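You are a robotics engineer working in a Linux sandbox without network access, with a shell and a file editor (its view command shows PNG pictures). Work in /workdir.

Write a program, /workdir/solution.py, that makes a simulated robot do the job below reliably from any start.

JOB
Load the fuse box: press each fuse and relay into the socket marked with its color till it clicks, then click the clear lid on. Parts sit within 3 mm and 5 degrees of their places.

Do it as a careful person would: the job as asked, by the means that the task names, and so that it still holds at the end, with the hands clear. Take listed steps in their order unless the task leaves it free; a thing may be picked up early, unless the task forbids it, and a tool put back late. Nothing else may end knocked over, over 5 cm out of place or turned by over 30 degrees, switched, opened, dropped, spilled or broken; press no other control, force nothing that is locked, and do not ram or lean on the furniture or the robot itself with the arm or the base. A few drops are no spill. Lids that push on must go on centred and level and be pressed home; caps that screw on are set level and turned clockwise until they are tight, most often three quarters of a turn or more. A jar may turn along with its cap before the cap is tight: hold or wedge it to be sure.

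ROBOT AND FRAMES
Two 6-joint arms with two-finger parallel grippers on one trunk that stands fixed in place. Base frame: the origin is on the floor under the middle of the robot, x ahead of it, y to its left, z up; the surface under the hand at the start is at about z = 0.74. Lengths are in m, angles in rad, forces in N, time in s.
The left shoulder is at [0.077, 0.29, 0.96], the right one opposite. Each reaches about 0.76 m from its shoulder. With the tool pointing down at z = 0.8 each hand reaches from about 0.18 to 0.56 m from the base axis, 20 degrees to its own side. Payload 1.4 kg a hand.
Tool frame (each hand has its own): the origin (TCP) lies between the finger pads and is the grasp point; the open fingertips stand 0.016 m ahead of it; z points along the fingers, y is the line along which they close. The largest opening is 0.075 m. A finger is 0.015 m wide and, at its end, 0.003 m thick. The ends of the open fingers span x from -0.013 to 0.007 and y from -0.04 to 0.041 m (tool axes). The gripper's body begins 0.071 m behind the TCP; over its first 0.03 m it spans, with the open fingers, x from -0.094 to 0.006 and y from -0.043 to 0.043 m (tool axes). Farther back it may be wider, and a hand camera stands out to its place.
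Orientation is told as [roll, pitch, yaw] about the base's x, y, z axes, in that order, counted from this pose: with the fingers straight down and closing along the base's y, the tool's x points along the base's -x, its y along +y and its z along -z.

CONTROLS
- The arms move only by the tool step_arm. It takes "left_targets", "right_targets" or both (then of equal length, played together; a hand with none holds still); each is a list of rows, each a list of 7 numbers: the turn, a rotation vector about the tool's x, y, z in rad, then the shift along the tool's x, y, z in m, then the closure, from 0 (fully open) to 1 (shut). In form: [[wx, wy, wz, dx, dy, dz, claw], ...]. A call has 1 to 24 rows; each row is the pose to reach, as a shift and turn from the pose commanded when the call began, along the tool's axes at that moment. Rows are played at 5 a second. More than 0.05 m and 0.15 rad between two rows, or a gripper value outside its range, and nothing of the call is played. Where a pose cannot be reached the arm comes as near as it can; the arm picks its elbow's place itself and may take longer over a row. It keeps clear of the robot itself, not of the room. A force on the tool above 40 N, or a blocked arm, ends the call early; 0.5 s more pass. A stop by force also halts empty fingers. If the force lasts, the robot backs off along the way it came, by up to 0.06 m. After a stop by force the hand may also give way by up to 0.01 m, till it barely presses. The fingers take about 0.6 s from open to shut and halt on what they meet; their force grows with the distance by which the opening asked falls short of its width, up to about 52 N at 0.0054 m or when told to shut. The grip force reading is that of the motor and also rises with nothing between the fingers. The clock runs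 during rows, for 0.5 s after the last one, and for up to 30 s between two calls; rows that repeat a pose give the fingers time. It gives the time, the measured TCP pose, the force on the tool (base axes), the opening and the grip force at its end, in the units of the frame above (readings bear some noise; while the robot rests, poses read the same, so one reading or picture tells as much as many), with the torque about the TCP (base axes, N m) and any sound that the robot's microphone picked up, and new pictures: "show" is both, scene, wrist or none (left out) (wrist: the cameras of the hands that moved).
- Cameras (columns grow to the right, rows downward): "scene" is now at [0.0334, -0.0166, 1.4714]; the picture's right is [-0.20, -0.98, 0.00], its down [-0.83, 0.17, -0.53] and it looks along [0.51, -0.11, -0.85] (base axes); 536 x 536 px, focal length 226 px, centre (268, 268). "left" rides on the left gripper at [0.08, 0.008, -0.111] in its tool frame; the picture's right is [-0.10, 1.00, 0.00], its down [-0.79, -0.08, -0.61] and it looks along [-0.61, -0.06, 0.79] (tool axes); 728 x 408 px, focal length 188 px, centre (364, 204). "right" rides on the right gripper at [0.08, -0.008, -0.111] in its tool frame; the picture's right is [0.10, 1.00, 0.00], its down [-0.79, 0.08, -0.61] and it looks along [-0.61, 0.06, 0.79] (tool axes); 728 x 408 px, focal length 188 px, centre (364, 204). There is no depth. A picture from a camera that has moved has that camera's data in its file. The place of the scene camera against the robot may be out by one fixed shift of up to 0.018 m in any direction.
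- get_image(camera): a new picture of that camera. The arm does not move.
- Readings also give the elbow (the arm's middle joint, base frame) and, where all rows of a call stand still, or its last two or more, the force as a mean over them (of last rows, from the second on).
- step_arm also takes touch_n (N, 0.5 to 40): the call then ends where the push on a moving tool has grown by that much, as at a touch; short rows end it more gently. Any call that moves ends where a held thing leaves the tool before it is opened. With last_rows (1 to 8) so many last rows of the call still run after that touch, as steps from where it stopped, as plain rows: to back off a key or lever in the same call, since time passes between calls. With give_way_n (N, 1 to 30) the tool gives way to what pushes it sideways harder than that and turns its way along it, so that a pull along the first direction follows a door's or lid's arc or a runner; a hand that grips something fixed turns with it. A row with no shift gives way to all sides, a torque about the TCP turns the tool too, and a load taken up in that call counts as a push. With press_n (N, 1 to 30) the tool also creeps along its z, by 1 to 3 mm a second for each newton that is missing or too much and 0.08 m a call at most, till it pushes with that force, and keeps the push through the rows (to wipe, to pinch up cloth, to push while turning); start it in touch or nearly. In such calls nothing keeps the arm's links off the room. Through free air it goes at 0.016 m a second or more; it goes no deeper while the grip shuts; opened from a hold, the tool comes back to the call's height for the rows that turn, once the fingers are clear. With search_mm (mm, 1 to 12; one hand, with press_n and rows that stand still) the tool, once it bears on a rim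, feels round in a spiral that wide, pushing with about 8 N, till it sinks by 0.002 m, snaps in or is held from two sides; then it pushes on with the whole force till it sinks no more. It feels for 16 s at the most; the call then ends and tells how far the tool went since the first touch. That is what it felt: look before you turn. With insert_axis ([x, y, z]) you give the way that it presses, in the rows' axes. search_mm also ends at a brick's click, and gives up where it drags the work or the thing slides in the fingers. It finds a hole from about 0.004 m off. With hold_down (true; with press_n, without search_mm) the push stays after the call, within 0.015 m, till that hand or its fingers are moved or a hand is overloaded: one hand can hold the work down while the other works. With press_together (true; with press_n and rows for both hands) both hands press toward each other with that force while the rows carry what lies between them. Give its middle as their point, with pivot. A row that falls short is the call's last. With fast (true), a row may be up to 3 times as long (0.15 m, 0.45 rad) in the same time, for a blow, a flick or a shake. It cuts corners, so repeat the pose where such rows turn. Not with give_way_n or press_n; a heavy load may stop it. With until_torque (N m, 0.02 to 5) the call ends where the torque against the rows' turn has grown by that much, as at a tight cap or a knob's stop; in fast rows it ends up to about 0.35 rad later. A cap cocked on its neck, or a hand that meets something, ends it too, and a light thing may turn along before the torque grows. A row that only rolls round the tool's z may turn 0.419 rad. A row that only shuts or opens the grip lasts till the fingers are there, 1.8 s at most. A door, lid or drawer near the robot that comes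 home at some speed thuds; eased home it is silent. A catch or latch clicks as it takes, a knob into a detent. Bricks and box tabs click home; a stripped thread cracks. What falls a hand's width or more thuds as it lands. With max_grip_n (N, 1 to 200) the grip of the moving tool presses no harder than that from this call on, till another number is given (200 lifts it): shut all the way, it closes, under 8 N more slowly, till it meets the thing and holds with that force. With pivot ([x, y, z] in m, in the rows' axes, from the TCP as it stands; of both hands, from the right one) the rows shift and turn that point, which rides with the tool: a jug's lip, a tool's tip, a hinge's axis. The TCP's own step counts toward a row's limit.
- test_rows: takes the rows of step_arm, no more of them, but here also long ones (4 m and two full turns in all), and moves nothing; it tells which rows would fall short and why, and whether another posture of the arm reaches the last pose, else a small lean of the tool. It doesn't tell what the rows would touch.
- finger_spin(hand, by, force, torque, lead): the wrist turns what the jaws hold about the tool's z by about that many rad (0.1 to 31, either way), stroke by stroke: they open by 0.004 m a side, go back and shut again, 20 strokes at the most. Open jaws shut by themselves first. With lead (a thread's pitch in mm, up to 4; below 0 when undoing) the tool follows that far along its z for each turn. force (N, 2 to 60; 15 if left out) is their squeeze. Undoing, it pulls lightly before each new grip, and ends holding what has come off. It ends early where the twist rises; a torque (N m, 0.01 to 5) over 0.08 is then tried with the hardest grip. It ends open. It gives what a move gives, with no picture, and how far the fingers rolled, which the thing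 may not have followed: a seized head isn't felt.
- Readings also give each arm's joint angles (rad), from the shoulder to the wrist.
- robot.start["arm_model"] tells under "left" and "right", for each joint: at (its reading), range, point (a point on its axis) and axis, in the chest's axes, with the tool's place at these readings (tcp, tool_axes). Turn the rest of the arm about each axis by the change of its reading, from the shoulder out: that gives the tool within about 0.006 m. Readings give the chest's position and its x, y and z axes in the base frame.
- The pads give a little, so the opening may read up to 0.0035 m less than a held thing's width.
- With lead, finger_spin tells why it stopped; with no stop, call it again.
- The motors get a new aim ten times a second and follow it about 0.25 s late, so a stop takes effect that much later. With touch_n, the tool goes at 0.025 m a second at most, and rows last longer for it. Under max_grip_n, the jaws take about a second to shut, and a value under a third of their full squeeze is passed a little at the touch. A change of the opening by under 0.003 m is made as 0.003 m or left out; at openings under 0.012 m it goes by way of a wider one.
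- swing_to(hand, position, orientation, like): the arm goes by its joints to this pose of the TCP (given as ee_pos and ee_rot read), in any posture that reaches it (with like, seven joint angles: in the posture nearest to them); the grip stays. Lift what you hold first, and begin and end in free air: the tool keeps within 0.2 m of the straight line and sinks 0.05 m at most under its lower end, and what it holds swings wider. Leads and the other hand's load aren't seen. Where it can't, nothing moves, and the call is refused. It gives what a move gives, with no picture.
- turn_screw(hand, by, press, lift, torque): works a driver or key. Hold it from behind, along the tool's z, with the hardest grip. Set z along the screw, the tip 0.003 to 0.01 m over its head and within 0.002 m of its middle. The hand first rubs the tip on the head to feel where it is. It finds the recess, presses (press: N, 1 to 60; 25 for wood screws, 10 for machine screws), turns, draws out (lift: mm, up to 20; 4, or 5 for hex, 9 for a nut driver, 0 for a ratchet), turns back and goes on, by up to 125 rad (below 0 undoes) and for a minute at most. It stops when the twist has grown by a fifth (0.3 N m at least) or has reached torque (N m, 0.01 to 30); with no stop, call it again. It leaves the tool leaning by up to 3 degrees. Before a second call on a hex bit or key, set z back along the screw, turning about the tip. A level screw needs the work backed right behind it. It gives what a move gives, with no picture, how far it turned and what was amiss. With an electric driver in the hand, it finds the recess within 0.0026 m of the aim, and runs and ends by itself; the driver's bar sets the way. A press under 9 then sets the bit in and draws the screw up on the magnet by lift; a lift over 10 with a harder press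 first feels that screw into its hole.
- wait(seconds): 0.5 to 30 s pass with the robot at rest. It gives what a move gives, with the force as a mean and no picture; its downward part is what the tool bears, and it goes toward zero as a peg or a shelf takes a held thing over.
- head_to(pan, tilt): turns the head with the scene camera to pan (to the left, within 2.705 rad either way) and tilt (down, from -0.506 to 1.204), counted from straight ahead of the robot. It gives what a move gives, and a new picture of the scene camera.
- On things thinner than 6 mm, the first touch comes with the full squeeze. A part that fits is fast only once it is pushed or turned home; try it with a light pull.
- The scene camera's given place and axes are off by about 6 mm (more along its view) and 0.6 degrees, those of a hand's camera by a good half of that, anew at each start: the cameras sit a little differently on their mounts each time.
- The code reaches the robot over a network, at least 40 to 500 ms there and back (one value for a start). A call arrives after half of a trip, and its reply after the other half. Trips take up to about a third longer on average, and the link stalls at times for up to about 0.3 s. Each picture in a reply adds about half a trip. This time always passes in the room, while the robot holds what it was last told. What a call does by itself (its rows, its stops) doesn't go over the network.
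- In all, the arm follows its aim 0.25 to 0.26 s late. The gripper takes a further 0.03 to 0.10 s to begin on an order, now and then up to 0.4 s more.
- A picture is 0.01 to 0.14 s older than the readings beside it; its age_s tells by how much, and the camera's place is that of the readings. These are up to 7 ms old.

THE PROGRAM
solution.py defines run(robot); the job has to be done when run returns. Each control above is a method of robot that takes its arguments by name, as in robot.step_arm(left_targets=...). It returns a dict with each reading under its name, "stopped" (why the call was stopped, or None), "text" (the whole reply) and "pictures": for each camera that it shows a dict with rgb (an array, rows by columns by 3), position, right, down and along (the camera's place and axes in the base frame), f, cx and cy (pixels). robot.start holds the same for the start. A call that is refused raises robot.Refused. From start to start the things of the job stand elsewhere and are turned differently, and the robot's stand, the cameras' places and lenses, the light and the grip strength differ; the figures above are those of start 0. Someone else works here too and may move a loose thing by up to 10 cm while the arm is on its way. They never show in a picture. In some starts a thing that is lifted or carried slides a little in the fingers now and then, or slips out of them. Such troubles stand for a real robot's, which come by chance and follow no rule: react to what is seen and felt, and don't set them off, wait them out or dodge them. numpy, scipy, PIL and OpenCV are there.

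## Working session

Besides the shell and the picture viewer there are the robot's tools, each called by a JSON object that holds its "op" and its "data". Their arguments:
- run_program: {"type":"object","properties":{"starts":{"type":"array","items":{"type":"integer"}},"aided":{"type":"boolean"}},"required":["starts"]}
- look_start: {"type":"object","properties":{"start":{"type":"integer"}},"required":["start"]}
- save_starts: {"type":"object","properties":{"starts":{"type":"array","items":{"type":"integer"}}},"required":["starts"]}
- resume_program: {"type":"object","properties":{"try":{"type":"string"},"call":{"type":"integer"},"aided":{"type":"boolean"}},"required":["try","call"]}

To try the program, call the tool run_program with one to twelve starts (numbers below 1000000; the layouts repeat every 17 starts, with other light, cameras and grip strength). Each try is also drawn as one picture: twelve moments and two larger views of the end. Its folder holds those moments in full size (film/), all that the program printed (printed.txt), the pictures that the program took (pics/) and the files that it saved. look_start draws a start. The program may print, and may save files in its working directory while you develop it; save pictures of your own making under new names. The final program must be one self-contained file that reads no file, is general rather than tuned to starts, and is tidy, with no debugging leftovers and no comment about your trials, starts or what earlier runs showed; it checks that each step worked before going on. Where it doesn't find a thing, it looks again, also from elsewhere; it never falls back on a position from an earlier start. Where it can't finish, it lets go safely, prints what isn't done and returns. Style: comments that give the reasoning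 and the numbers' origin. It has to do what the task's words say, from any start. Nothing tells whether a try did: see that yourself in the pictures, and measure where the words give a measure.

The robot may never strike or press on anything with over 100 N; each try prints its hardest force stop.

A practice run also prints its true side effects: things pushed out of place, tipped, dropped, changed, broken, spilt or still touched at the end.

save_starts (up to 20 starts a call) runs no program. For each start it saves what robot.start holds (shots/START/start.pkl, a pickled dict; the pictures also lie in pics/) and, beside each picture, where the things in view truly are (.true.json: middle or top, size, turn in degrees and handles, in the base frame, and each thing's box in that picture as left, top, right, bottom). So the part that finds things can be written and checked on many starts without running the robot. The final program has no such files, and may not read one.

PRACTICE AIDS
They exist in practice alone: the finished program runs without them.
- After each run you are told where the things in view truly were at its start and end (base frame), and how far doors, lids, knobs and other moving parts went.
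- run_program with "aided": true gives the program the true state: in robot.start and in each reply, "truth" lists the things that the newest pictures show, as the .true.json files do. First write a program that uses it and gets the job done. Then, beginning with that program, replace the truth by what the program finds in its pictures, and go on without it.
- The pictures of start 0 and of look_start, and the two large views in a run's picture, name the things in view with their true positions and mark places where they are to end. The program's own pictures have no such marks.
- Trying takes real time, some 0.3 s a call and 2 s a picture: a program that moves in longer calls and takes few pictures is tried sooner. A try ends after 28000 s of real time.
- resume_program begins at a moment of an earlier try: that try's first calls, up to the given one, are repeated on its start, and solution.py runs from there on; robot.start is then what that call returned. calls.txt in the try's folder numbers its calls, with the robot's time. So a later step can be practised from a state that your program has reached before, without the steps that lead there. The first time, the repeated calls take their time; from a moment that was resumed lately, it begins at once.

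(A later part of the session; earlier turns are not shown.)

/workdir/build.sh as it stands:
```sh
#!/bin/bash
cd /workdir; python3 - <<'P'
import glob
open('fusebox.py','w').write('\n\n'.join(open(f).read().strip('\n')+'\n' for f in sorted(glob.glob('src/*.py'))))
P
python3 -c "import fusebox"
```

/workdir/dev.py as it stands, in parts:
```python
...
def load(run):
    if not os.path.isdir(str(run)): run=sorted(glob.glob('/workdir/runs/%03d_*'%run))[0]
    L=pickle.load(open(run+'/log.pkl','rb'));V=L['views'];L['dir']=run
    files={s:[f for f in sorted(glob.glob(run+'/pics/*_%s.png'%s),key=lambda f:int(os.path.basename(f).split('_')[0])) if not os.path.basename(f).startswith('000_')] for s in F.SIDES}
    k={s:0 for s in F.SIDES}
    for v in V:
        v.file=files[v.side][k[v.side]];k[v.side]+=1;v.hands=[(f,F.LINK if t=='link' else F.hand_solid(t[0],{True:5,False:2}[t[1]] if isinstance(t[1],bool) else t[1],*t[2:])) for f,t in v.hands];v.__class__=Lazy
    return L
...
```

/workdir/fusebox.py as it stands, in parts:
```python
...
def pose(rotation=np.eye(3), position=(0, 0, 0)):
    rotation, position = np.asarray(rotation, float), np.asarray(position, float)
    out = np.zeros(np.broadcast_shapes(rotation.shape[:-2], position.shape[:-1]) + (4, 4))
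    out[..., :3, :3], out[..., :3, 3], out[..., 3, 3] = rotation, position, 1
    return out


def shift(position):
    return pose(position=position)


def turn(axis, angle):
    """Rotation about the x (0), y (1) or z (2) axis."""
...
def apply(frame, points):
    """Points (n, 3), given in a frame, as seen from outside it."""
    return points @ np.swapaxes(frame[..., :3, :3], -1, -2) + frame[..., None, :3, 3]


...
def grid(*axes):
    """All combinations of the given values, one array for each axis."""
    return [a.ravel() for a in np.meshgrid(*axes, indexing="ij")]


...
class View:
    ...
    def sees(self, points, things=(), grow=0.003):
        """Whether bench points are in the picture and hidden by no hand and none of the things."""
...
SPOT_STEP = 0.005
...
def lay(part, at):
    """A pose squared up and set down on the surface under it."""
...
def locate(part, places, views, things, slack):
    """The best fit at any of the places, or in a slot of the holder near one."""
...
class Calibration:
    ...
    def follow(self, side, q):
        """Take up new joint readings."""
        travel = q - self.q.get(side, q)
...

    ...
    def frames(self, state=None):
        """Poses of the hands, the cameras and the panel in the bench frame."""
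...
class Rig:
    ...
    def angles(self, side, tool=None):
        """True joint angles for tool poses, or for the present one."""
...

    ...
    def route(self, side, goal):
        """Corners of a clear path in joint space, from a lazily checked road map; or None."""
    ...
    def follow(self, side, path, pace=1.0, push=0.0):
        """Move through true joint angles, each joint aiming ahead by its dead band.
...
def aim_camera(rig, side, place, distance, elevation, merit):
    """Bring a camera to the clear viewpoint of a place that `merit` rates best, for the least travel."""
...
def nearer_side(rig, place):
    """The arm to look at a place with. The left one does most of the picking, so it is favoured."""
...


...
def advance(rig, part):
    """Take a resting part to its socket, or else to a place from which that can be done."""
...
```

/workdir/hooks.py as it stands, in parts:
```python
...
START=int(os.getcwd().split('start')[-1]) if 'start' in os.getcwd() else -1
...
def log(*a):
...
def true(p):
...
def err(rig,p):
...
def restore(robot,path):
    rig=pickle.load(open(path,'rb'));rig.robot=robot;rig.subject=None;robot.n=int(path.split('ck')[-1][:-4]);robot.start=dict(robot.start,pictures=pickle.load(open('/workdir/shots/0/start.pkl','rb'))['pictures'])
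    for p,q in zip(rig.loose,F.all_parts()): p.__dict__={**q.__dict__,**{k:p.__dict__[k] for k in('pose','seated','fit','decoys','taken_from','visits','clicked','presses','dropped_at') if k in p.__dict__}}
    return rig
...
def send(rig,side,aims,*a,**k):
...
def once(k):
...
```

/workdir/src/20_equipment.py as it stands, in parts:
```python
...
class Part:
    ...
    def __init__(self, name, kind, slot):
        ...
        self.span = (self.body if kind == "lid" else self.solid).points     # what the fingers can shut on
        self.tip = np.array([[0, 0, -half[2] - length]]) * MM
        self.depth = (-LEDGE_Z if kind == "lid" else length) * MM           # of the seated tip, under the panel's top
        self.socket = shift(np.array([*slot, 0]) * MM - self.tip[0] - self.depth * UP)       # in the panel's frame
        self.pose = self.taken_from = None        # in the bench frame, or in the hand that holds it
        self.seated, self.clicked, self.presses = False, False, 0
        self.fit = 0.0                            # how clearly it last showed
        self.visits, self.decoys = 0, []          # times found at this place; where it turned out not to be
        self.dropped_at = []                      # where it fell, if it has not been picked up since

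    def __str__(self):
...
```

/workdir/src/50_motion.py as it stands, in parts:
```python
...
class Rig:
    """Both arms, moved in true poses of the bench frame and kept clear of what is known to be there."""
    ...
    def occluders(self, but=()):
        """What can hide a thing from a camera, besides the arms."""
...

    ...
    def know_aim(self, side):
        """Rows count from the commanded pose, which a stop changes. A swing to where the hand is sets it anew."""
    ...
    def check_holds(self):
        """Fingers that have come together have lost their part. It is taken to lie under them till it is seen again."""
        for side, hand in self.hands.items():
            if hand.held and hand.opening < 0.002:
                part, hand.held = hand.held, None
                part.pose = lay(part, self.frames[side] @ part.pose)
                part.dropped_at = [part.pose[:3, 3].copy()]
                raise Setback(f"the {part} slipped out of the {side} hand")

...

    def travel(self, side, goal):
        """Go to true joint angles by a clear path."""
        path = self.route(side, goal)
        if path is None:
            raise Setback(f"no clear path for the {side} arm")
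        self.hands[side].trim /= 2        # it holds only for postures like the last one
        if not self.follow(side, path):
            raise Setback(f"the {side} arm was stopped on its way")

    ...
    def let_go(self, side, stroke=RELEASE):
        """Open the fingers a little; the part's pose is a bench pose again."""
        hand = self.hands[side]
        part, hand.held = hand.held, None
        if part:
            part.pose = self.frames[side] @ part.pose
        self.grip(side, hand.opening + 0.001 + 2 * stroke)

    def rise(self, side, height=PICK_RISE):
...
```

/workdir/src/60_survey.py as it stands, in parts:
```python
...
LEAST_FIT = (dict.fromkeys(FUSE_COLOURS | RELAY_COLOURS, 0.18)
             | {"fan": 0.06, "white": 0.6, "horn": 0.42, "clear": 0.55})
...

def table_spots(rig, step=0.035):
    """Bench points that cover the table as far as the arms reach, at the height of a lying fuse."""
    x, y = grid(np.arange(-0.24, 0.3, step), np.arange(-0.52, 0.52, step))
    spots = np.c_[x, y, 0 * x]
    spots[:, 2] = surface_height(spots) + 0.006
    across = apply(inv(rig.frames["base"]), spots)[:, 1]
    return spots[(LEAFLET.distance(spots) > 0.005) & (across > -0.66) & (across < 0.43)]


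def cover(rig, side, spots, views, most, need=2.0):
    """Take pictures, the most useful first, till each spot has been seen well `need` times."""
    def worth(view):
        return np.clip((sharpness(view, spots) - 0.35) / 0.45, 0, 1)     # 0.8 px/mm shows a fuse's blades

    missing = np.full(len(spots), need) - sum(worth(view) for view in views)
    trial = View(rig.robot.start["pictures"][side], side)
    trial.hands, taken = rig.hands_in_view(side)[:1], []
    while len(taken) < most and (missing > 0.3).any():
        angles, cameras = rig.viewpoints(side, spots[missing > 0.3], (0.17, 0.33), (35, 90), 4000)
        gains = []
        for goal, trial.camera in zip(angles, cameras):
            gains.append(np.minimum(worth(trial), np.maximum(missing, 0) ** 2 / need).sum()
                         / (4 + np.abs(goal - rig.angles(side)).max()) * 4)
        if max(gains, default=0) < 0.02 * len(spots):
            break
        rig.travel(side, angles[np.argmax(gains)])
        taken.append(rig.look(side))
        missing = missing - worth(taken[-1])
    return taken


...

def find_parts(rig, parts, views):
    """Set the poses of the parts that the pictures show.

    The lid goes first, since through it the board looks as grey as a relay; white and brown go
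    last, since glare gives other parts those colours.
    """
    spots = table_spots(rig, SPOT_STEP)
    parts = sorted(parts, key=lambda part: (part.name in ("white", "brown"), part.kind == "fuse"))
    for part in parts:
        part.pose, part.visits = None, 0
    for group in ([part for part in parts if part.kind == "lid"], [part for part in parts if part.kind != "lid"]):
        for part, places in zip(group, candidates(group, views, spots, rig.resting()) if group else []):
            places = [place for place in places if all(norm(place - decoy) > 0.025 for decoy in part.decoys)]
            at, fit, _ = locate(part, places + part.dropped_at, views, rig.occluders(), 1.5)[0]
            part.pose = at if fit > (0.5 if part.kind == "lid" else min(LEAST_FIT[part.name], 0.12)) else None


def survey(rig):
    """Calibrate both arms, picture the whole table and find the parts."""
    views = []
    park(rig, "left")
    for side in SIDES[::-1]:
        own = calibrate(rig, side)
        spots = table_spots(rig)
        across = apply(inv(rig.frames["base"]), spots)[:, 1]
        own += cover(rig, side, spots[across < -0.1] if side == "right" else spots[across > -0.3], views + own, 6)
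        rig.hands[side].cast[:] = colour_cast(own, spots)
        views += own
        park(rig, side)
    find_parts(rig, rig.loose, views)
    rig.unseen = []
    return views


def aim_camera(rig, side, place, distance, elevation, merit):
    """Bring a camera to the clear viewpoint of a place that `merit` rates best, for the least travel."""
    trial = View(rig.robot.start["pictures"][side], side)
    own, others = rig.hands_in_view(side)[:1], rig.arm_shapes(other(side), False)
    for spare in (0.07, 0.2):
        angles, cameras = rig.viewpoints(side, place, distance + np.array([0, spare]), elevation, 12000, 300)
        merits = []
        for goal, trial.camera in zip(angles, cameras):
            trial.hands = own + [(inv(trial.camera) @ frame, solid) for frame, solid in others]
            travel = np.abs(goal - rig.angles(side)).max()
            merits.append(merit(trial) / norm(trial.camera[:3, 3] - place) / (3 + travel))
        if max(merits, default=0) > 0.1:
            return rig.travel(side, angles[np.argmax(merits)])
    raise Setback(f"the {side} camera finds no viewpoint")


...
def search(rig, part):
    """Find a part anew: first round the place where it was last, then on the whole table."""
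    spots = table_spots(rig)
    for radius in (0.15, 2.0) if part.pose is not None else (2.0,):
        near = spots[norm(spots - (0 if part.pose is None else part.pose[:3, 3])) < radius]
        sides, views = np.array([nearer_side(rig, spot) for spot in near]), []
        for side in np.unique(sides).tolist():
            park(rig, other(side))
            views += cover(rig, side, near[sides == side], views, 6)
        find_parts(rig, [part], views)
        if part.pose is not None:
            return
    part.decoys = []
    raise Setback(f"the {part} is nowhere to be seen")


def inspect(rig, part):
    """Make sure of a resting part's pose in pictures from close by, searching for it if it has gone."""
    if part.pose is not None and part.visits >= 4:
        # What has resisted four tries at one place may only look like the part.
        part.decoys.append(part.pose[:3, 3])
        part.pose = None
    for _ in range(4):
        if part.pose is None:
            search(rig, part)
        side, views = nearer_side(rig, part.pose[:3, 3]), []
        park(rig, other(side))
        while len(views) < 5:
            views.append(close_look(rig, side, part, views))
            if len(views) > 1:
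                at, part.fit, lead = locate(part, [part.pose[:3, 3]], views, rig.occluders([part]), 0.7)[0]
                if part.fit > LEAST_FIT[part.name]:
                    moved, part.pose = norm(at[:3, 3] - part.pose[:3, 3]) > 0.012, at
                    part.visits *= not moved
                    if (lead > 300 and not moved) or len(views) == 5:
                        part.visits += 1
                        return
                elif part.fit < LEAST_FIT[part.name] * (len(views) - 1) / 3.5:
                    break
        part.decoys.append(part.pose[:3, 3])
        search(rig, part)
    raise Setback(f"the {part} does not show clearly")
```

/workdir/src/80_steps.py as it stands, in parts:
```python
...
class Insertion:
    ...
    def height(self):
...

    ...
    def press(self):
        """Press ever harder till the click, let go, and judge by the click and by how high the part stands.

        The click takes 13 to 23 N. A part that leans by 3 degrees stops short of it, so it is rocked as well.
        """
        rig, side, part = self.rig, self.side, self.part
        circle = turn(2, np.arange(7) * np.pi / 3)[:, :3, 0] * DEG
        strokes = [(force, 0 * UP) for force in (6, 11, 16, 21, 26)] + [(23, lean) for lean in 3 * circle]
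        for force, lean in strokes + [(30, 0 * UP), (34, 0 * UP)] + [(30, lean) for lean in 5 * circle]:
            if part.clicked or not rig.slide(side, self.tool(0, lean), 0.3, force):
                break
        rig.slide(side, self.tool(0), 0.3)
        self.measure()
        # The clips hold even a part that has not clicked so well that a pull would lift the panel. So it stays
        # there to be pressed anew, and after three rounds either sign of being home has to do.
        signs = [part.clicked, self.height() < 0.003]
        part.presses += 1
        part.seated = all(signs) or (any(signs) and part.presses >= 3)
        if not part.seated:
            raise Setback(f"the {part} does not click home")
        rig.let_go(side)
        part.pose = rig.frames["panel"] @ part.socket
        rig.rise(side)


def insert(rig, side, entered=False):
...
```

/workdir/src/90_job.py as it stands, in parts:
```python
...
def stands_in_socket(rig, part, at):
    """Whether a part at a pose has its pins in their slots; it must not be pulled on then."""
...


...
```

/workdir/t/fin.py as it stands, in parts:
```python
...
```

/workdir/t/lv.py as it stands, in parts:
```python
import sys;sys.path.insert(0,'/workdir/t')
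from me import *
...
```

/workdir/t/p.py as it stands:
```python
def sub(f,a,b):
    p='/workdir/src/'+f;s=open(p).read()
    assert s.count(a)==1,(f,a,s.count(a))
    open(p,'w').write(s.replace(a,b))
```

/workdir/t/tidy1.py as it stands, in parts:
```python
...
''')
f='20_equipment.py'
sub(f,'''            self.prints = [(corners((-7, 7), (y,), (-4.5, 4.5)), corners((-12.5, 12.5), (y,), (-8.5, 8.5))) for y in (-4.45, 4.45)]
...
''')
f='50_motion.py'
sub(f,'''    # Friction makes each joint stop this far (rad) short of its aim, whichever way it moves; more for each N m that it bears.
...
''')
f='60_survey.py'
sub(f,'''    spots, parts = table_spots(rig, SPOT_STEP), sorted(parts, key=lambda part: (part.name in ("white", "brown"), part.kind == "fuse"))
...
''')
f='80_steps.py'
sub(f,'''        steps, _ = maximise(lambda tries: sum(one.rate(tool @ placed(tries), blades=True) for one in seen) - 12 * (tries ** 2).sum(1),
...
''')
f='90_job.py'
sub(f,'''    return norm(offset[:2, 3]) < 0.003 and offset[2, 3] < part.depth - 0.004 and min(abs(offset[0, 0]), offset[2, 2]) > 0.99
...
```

View /workdir/v/a.png

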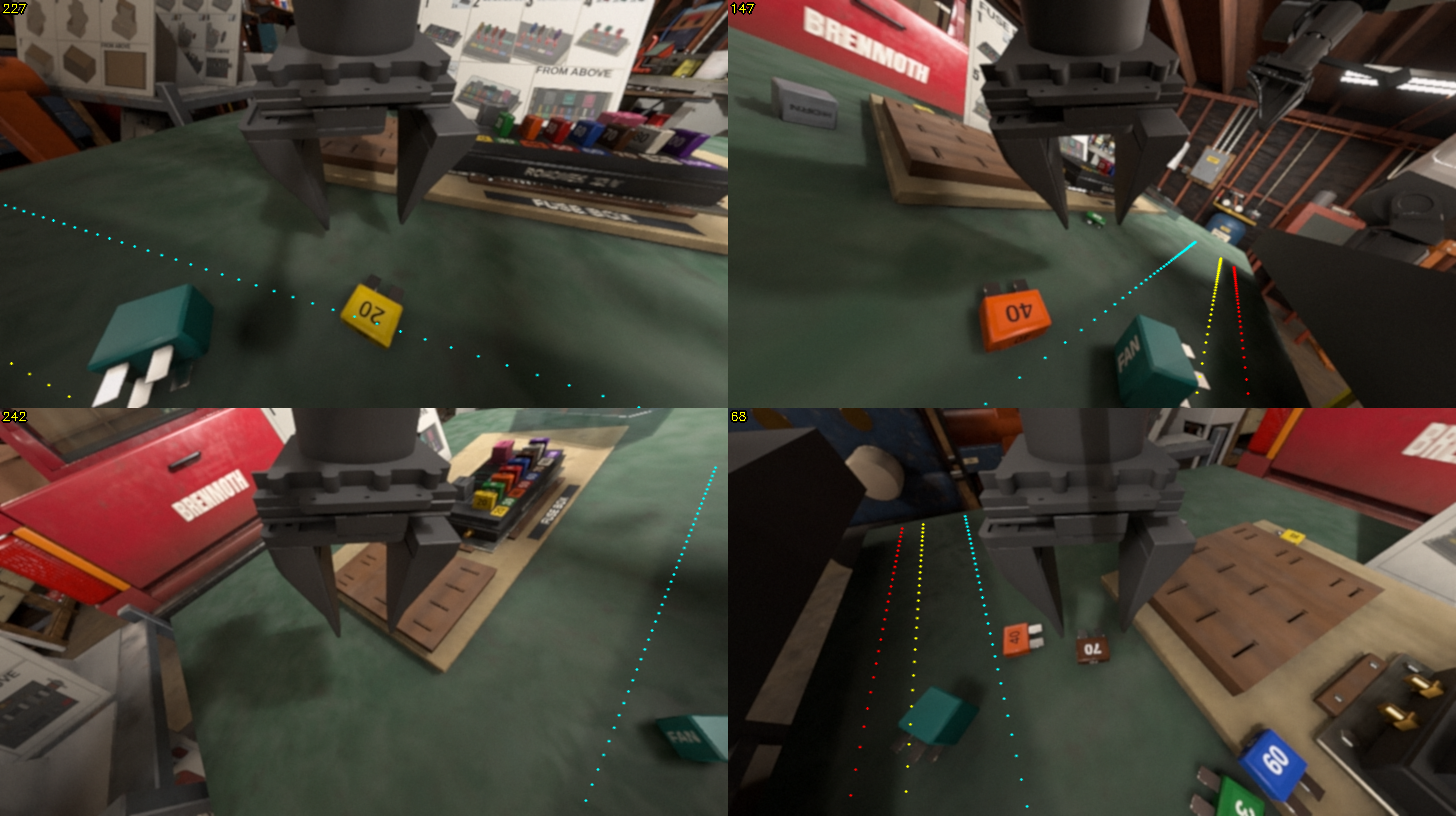

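```bash
cd /workdir; cat > t/e1.py <<'EOF'
import sys;sys.path.insert(0,'/workdir/t')
from p import sub
f='60_survey.py'
sub(f,'''def table_spots(rig, step=0.035):
    """Bench points that cover the table as far as the arms reach, at the height of a lying fuse."""
    x, y = grid(np.arange(-0.24, 0.3, step), np.arange(-0.52, 0.52, step))
''','''def table_spots(rig, step=0.035, whole=False):
    """Bench points, at the height of a lying fuse, that cover the board's surroundings or all that the arms reach."""
    margin = 0.105 * whole
    x, y = grid(np.arange(-0.24 - margin, 0.3, step), np.arange(-0.52, 0.52 + margin, step))
''')
sub(f,'''def find_parts(rig, parts, views):''','''def find_parts(rig, parts, views, whole=False):''')
sub(f,'''    spots = table_spots(rig, SPOT_STEP)
''','''    spots = table_spots(rig, SPOT_STEP, whole)
''')
sub(f,'''            at, fit, _ = locate(part, places + part.dropped_at, views, rig.occluders(), 1.5)[0]
''','''            fits = locate(part, part.left_at, views, rig.occluders(), 1.5)
            fits = [fit for fit in fits if fit[1] > LEAST_FIT[part.name]]
            at, fit, _ = max(fits + locate(part, places, views, rig.occluders(), 1.5), key=lambda fit: fit[1])
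''')
sub(f,'''    spots = table_spots(rig)
    for radius in''','''    spots = table_spots(rig, whole=True)
    for radius in''')
sub(f,'''        find_parts(rig, [part], views)
''','''        find_parts(rig, [part], views, whole=True)
''')
sub('20_equipment.py','''        self.dropped_at = []                      # where it fell, if it has not been picked up since
''','''        self.left_at = []                         # where it left the hand, if it has not been picked up since
''')
sub('50_motion.py','''part.dropped_at = [''','''part.left_at = [''')
sub('50_motion.py','''            part.pose = self.frames[side] @ part.pose
        self.grip''','''            part.pose = self.frames[side] @ part.pose
            part.left_at = [part.pose[:3, 3].copy()]
        self.grip''')
sub('80_steps.py','part.dropped_at','part.left_at')
sub('80_steps.py','''        signs = [part.clicked, self.height() < 0.003]
''','''        # Grey on grey, the height can be 4 mm out, so the pictures only overrule a click from 6 mm on.
        signs = [part.clicked, self.height() < (0.006 if part.clicked else 0.003)]
''')
sub('90_job.py','''    inspect(rig, part)
    entered = stands_in_socket(rig, part, part.pose)
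    pushing''','''    if part.presses and not part.visits and part.pose is not None and stands_in_socket(rig, part, part.pose):
        part.visits = 2                   # the clips hold it where the hand has just left it
    else:
        inspect(rig, part)
    entered = stands_in_socket(rig, part, part.pose)
    pushing''')
EOF
./py t/e1.py; ./build.sh; sed -i "s/'dropped_at'/'left_at'/" hooks.py
cat > t/x.py <<'EOF'
from dev import *
import time
L=load('/workdir/runs/032_start93');V=L['views']
ck=sorted(glob.glob(L['dir']+'/ck*.pkl'),key=lambda f:int(f.split('ck')[-1][:-4]));print([f.split('ck')[-1][:-4] for f in ck])
rig=pickle.load(open([f for f in ck if int(f.split('ck')[-1][:-4])>=361][0],'rb'))
for p in rig.loose: p.left_at=[]
P={p.name:p for p in rig.loose}
for lo,hi in ((367,382),(400,427),(428,451),(452,479)):
    vs=[v for v in V if lo<v.n<=hi]
    for n in ('fan','horn'):
        P[n].decoys=[];keep=P[n].pose;F.find_parts(rig,[P[n]],vs,True);print(lo,len(vs),n,None if P[n].pose is None else (P[n].pose[:3,3]*1e3).round(),(V[100].true[n]['c']*1e3).round());P[n].pose=keep
EOF
./py t/x.py
```

```text
['43', '61', '78', '128', '182', '198', '242', '252', '271', '316', '361', '400', '428', '452', '480', '519', '566', '611', '664', '716', '742', '768', '787', '832', '861', '888', '916', '946', '974', '1001', '1029', '1059', '1089', '1119', '1149', '1175', '1203', '1232', '1261', '1290']
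367 7 fan [-276.  264.  -41.] [-281.  260.  -41.]
367 7 horn [ 36. 382. -41.] [ 40. 383. -41.]
400 11 fan [-276.  264.  -41.] [-281.  260.  -41.]
400 11 horn [ 35. 382. -41.] [ 40. 383. -41.]
428 10 fan [-276.  264.  -41.] [-281.  260.  -41.]
428 10 horn [ 35. 382. -41.] [ 40. 383. -41.]
452 12 fan [-276.  264.  -41.] [-281.  260.  -41.]
452 12 horn [ 36. 383. -41.] [ 40. 383. -41.]
```

```bash
cd /workdir; cat > t/near.py <<'EOF'
from dev import *
import time
rig=pickle.load(open('/workdir/runs/032_start93/ck361.pkl','rb'))
class Rb: start=dict(pictures=pickle.load(open('/workdir/shots/0/start.pkl','rb'))['pictures'])
rig.robot=Rb()
for p in rig.loose: p.left_at=[]
for s in F.SIDES: rig.calibration.follow(s,rig.PARKED[s])
rig.frames=rig.calibration.frames()
P={p.name:p for p in rig.loose}
for p in rig.loose:
    if not p.seated and p.kind!='lid': p.pose=None
class Done(Exception): pass
F.inspect=lambda *a:None
def pick(rig,s,p,g,*a):
    goal=rig.angles(s,F.shift(F.UP*F.PICK_RISE)@p.pose@g.poses)
    raise Done('%s%s m%.1f %s'%('carry' if a else 'pick',s[0],g.merits,'' if rig.route(s,goal) is not None else 'NOPATH'))
def drag(rig,s,p,a,b): raise Done('drag%s %s'%(s[0],((b-a)[:2,3]*1e3).round()))
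F.pick=pick;F.drag=drag
rig.travel=lambda s,g:None
rng=np.random.default_rng(1)
for x in (.18,.21,.24):
  for y in (-.12,0,.1,.2,.3):
    out=[]
    for n in ('fan','red'):
        p=P[n];p.seated=False;c=F.apply(rig.frames['base'],np.array([[x,y,.75]]))[0]
        p.pose=F.lay(p,F.shift(c)@F.turn(2,rng.uniform(-3.14,3.14))@F.turn(0,np.pi/2))
        try:
            F.aim_camera(rig,F.nearer_side(rig,c),c,.11,(35,85),lambda v:v.sees(c[None]).mean());F.advance(rig,p)
        except (Done,F.Setback) as e: out.append(str(e))
        p.pose=None
    print(x,y,out)
EOF
time ./py t/near.py
```

```text
0.18 -0.12 ['dragl [ 36. -35.]', 'dragr [35. 48.]']
0.18 0 ['dragr [41.  3.]', 'dragr [35. 44.]']
0.18 0.1 ['pickl m2.5 ', 'dragl [ 45. -23.]']
0.18 0.2 ['carryl m2.3 ', 'dragl [ 50. -21.]']
0.18 0.3 ['dragl [ 37. -44.]', 'dragl [26.  4.]']
0.21 -0.12 ['pickl m1.7 ', 'dragl [26. -0.]']
0.21 0 ['pickl m3.1 ', 'dragr [41. -1.]']
0.21 0.1 ['pickl m3.1 ', 'carryr m1.0 ']
0.21 0.2 ['pickl m3.0 ', 'carryr m1.1 ']
0.21 0.3 ['pickl m3.1 ', 'dragl [  2. -50.]']
0.24 -0.12 ['carryr m3.3 ', 'pickl m2.5 ']
0.24 0 ['pickl m2.9 ', 'pickl m2.0 ']
0.24 0.1 ['pickl m2.6 ', 'carryr m2.5 ']
0.24 0.2 ['carryl m3.3 ', 'pickl m2.5 ']
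0.24 0.3 ['pickl m3.3 ', 'pickl m1.9 ']
real	1m16.396s
user	1m14.434s
sys	0m1.721s
```

```bash
cd /workdir; for s in 89 96 99 100 101; do echo "== $s"; grep -B3 -A3 -E ">> .*(slipped|did not shut|no clear|cannot be)" runs/032_start$s/log.txt | cut -c1-150; done; ./py t/fin.py '032*' | tail -14 | cut -c1-200
```

```text
== 89
[131 307] INSPECT pump relay v34-35 q0.51 at[147. 265. -26.] e[ 2.1 -0.2 -0. ] tilt 90.0/90
[131 307]  pick left w28 s5 m2.2 y[ 1. -0.  0.] z[ 0.   0.8 -0.6] p[ -0. -20.   1.] ()
[139 322]  picked w26.7 at[147. 266.   6.] e[3.7 0.7 1.9] tilt 89.3/89
[139 322] >> the pump relay cannot be handed over as it is held
[144 333]  laid at[-209.  175.  -41.] e[-1.8 -4.4  0. ] tilt 90.0/90
[150 348] INSPECT pump relay v37-38 q0.65 at[-206.  178.  -41.] e[ 1.1 -0.5  0. ] tilt 90.0/90
[150 348]  pick left w28 s8 m3.2 y[-1.  0.  0.] z[-0.  -1.   0.2] p[ 0.  8. -8.] ()
--
[276 621]  picked w28.2 at[-217.  244.  -16.] e[ 2.   1.  -0.4] tilt 90.1/90
[278 627] new keys {'stopped in row 1 (left hand)': 'the held thing left the tool; the commanded pose is now the measured one'}
[278 627] ! stopped in row 1 (left hand): the held thing left the tool; the commanded pose is now the measured one ['heard: thud']
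[278 627] >> the brown fuse slipped out of the left hand
[287 646] INSPECT brown fuse v65-67 q0.31 at[-127.  266.  -51.] e[1.9 0.2 0.4] tilt 90.0/90
[287 646]  pick left w34 s8 m2.4 y[-0. -0.  1.] z[-0.2 -1.  -0. ] p[ 5. 13. -6.] (20,)
[295 665]  picked w33.2 at[-129.  267.  -18.] e[1.4 0.1 0.2] tilt 89.7/90
--
[643 1364] INSPECT horn relay v145-146 q0.56 at[250. 303. -35.] e[3.3 1.4 1.6] tilt 180.0/180
[643 1364]  pick left w38 s8 m1.1 y[-0.9 -0.5 -0. ] z[ 0.4 -0.7  0.6] p[-11.  19.  -8.] (20,)
[649 1377]    settle l 2 [-0.4  0.   4. ] [ 0.6  2.  -1.9 -6.5 -0.6 -0.9]
[651 1382] >> the left fingers did not shut on the horn relay
[660 1402] INSPECT horn relay v148-150 q0.64 at[257. 293. -35.] e[1.7 0.8 1.6] tilt 180.0/180
[660 1402]  drag left [-46.7  37.    0. ] at[257. 293. -35.] e[1.7 0.8 1.6] tilt 180.0/180
[669 1425]  dragged at[196. 331. -35.] e[-21.7  16.7   5.6] tilt 180.0/90
== 96
[108 249]  picked w33.4 at[ 27. 360. -19.] e[0.  2.6 0.8] tilt 90.4/90
[109 257] new keys {'stopped in row 22 (left hand)': 'the held thing left the tool; the commanded pose is now the measured one'}
[109 257] ! stopped in row 22 (left hand): the held thing left the tool; the commanded pose is now the measured one []
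[109 257] >> the purple fuse slipped out of the left hand
[117 274]  search purple fuse q0.00
[125 287]  found at[-101.  117.  -36.] e[0.4 0.1 0.4] tilt 90.0/90
[129 294] INSPECT purple fuse v30-37 q1.09 at[-100.  117.  -36.] e[1.1 0.3 0.4] tilt 90.0/90
--
[616 1228]  picked w26.8 at[-228.  327.   -8.] e[ 0.6 -0.1 -0.4] tilt 89.9/90
[618 1236] new keys {'stopped in row 3 (left hand)': 'the held thing left the tool; the commanded pose is now the measured one'}
[618 1236] ! stopped in row 3 (left hand): the held thing left the tool; the commanded pose is now the measured one []
[618 1236] >> the horn relay slipped out of the left hand
[625 1250]  search horn relay q0.00
[629 1256]  found at[-107.  170.  -26.] e[0.4 1.6 0. ] tilt 90.0/90
[633 1266] INSPECT horn relay v147-152 q0.66 at[-106.  168.  -26.] e[ 0.5  0.3 -0. ] tilt 90.0/90
== 99
[576 1219]    take w7.4
[578 1222] new keys {'stopped in row 4 (right hand)': 'the held thing left the tool; the commanded pose is now the measured one'}
[578 1222] ! stopped in row 4 (right hand): the held thing left the tool; the commanded pose is now the measured one []
[578 1222] >> the orange fuse slipped out of the right hand
[588 1244]  search orange fuse q0.00
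[600 1268]  found at[-234.  -46.  -51.] e[ 1.1 -1.2  0.4] tilt 90.0/90
[606 1282] INSPECT orange fuse v137-145 q1.31 at[-234.  -45.  -51.] e[ 1.1 -0.3  0.4] tilt 90.0/90
== 100
[199 459]  SEATED pump relay at[ 32. -70.   7.] e[-0.3 -0.1 -0.5] tilt 0.0/2
[208 484] INSPECT white fuse v49-51 q1.32 at[-85. 355. -43.] e[-0.2  0.3  0.6] tilt 89.3/90
[208 484]  pick left w29 s2 m1.6 y[ 1. -0.  0.] z[-0.  -1.   0.2] p[ 0. 16. -9.] ()
[217 501] >> the left fingers did not shut on the white fuse
[225 519] INSPECT white fuse v53-54 q1.31 at[-89. 361. -50.] e[ 0.5 -0.7  1.5] tilt 87.3/90
[225 519]  pick left w29 s3 m2.3 y[1. 0. 0.] z[ 0.  -1.  -0.1] p[-0. 13.  5.] (20,)
[232 535]  picked w28.7 at[-90. 361. -16.] e[0.4 1.4 1.1] tilt 87.7/90
== 101
[807 1758]  pick right w14 s8 m4.5 y[ 1. -0.  0.] z[-0.  -0.5 -0.9] p[ 0.  5. 15.] ()
[814 1773]    settle r 3 [-2.9  1.4 -1. ] [-1.4 -2.2  1.  -4.8  1.3 -2.3]
[817 1778]  picked w13.4 at[  42. -355.   14.] e[ 1.1 -0.7  0.6] tilt 6.8/7 yaw 111.4/112 q0.88
[819 1786] >> no clear path for the left arm
[826 1812]  laid at[  47. -359.  -24.] e[  0.7  -3.3 -14. ] tilt 0.0/6 yaw 111.8/112 q0.88
[834 1830] INSPECT clear lid v196-198 q0.91 at[  47. -357.  -11.] e[ 1.1 -1.2 -0.9] tilt 5.7/6 yaw 111.9/112 q0.91
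[834 1830]  pick right w14 s8 m4.5 y[ 1. -0.  0.] z[-0.  -0.5 -0.9] p[ 0.  4. 14.] ()
tart100 p-90.0/0  ye 1.6 0.6 t1| gr 0.7 0.6 t0| or 0.7 0.6 t0| re 1.6 0.6 t1| bl 0.7 0.6 t0| br 1.6 0.6 t0| wh 0.7 0.6 t1| pu 0.7 0.6 t0| ho 0.6 0.6 t0| fa 1.6 0.6 t1| pu 0.6 0.6 t1| cl 0.0 -0.0 t0|
tart101 p-90.0/0  ye 0.7 0.6 t2| gr 0.7 0.6 t1| or 0.7 0.6 t1| re 0.7 0.6 t1| bl 0.7 0.6 t1| br 0.7 0.6 t1| wh 0.7 0.6 t1| pu 0.7 0.6 t0| ho 0.6 0.6 t1| fa 0.6 0.6 t2| pu 0.6 0.6 t1| cl 0.0 -0.0 t0|
start85 p-90.0/0  ye 1.6 0.6 t1| gr 0.7 0.6 t0| or 1.6 0.6 t1| re 1.6 0.6 t0| bl 1.6 0.6 t0| br 1.6 0.6 t0| wh 0.7 0.6 t1| pu 1.6 0.6 t0| ho 1.6 0.6 t1| fa 0.6 0.6 t2| pu 1.6 0.6 t3| cl 0.0 -0.0 t0|
start87 p-90.0/0  ye 0.7 0.6 t1| gr 1.6 0.6 t1| or 1.6 0.6 t1| re 1.6 0.6 t0| bl 1.6 0.6 t0| br 1.6 0.6 t0| wh 1.6 0.6 t0| pu 1.6 0.6 t0| ho 0.6 0.6 t0| fa 0.6 0.6 t1| pu 0.6 0.6 t1| cl 0.0 -0.0 t0|
start88 p-90.0/0  ye 1.6 1.6 t3| gr 0.7 1.6 t0| or 1.6 0.6 t0| re 1.6 0.6 t0| bl 1.6 0.6 t0| br 1.6 0.6 t0| wh 1.6 0.6 t1| pu 0.7 0.6 t0| ho 0.6 0.6 t0| fa 1.6 0.6 t1| pu 1.6 0.6 t1| cl 0.0 -0.0 t0|
start89 p-90.0/0  ye 0.7 0.6 t0| gr 0.7 0.6 t0| or 0.7 0.6 t2| re 0.7 0.6 t0| bl 0.7 0.6 t1| br 0.7 0.6 t1| wh 0.7 0.6 t0| pu 0.7 0.6 t0| ho 0.6 0.6 t1| fa 0.6 0.6 t3| pu 0.6 -0.4 t0| cl 0.0 -0.0 t0|
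start93 p-90.0/0  ye 1.6 0.6 t0| gr 0.7 0.6 t2| or 0.7 0.6 t2| re 0.7 0.6 t1| bl 0.7 0.6 t1| br 1.6 0.6 t0| wh 0.7 0.6 t2| pu 0.7 0.6 t1| ho 0.6 0.6 t0| fa 407.4 -48.5 t90| pu 1.6 0.6 t0| cl 331.7 -36
start95 p-90.0/0  ye 1.6 0.6 t1| gr 1.6 0.6 t2| or 1.6 0.6 t1| re 1.6 0.6 t0| bl 0.7 0.6 t0| br 0.7 0.6 t0| wh 0.7 0.6 t1| pu 0.7 0.6 t0| ho 0.6 0.6 t1| fa 0.6 0.6 t2| pu 1.6 0.6 t1| cl 0.0 -0.0 t0|
start96 p-90.0/0  ye 0.7 0.6 t0| gr 0.7 0.6 t0| or 0.7 0.6 t0| re 0.7 0.6 t1| bl 0.7 0.6 t2| br 0.7 0.6 t1| wh 0.7 0.6 t1| pu 0.7 0.6 t0| ho 0.4 0.6 t1| fa 0.4 0.6 t1| pu 0.4 0.6 t1| cl 0.0 -0.0 t0|
start97 p-90.0/0  ye 0.7 0.6 t0| gr 1.6 0.6 t1| or 1.6 0.6 t0| re 1.6 0.6 t0| bl 0.7 0.6 t0| br 0.7 0.6 t0| wh 1.6 0.6 t0| pu 1.6 0.6 t0| ho 0.6 0.6 t3| fa 1.6 0.6 t2| pu 0.6 0.6 t1| cl 0.0 -0.0 t0|
start98 p-90.0/0  ye 0.7 0.6 t1| gr 0.7 0.6 t1| or 0.7 0.6 t1| re 0.7 0.6 t0| bl 0.7 0.6 t1| br 0.7 0.6 t0| wh 0.7 0.6 t1| pu 0.7 0.6 t0| ho 0.4 0.6 t0| fa 0.4 0.6 t1| pu 0.6 0.6 t1| cl 0.0 -0.0 t0|
start99 p-90.0/0  ye 0.7 0.6 t0| gr 0.7 0.6 t0| or 0.7 0.6 t0| re 0.7 0.6 t0| bl 0.7 0.6 t1| br 0.7 0.6 t0| wh 0.7 0.6 t1| pu 0.7 0.6 t0| ho 0.4 0.6 t1| fa 0.6 0.6 t0| pu 0.4 0.6 t1| cl 0.0 -0.0 t0|
```

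```bash
cd /workdir; cat > t/e1.py <<'EOF'
import sys;sys.path.insert(0,'/workdir/t')
from p import sub
sub('50_motion.py','''    def travel(self, side, goal):
        """Go to true joint angles by a clear path."""
        path = self.route(side, goal)
''','''    def travel(self, side, goals):
        """Go to true joint angles by a clear path; of several goals, to the first that has one."""
        paths = (self.route(side, goal) for goal in np.atleast_2d(goals))
        path = next((path for path in paths if path is not None), None)
''')
sub('60_survey.py','''        rig.travel(side, angles[np.argmax(gains)])
''','''        rig.travel(side, angles[np.argsort(gains)[::-1][:3]])
''')
sub('60_survey.py','''            return rig.travel(side, angles[np.argmax(merits)])
''','''            return rig.travel(side, angles[[k for k in np.argsort(merits)[::-1][:3] if merits[k] > 0.1]])
''')
EOF
./py t/e1.py; ./build.sh
cat >> hooks.py <<'EOF'
if 200<=START<300:
    RNG=np.random.default_rng(START)
    def drop(rig,side):
        h=rig.hands[side];log('   INJECT drop',h.held,err(rig,h.held));rig.know_aim(side);rig.send(side,[h.aim]*3,1-(h.opening+.014)/.075);rig.send(side,[h.aim]*2,1.)
    _tr=F.Rig.travel
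    def tr(rig,side,goal):
        p=rig.hands[side].held
        if p and RNG.random()<(.6 if p.kind=='lid' else .25) and once(p.name):
            path=rig.route(side,np.atleast_2d(goal)[0])
            if path is not None:
                path=np.vstack([np.linspace(a,b,10,endpoint=False) for a,b in zip(path,path[1:])]+[path[-1]]);k=int(RNG.integers(2,len(path)+1))
                rig.follow(side,path[:k]);drop(rig,side)
        _tr(rig,side,goal)
    F.Rig.travel=tr
EOF
```

```text
(no output)
```

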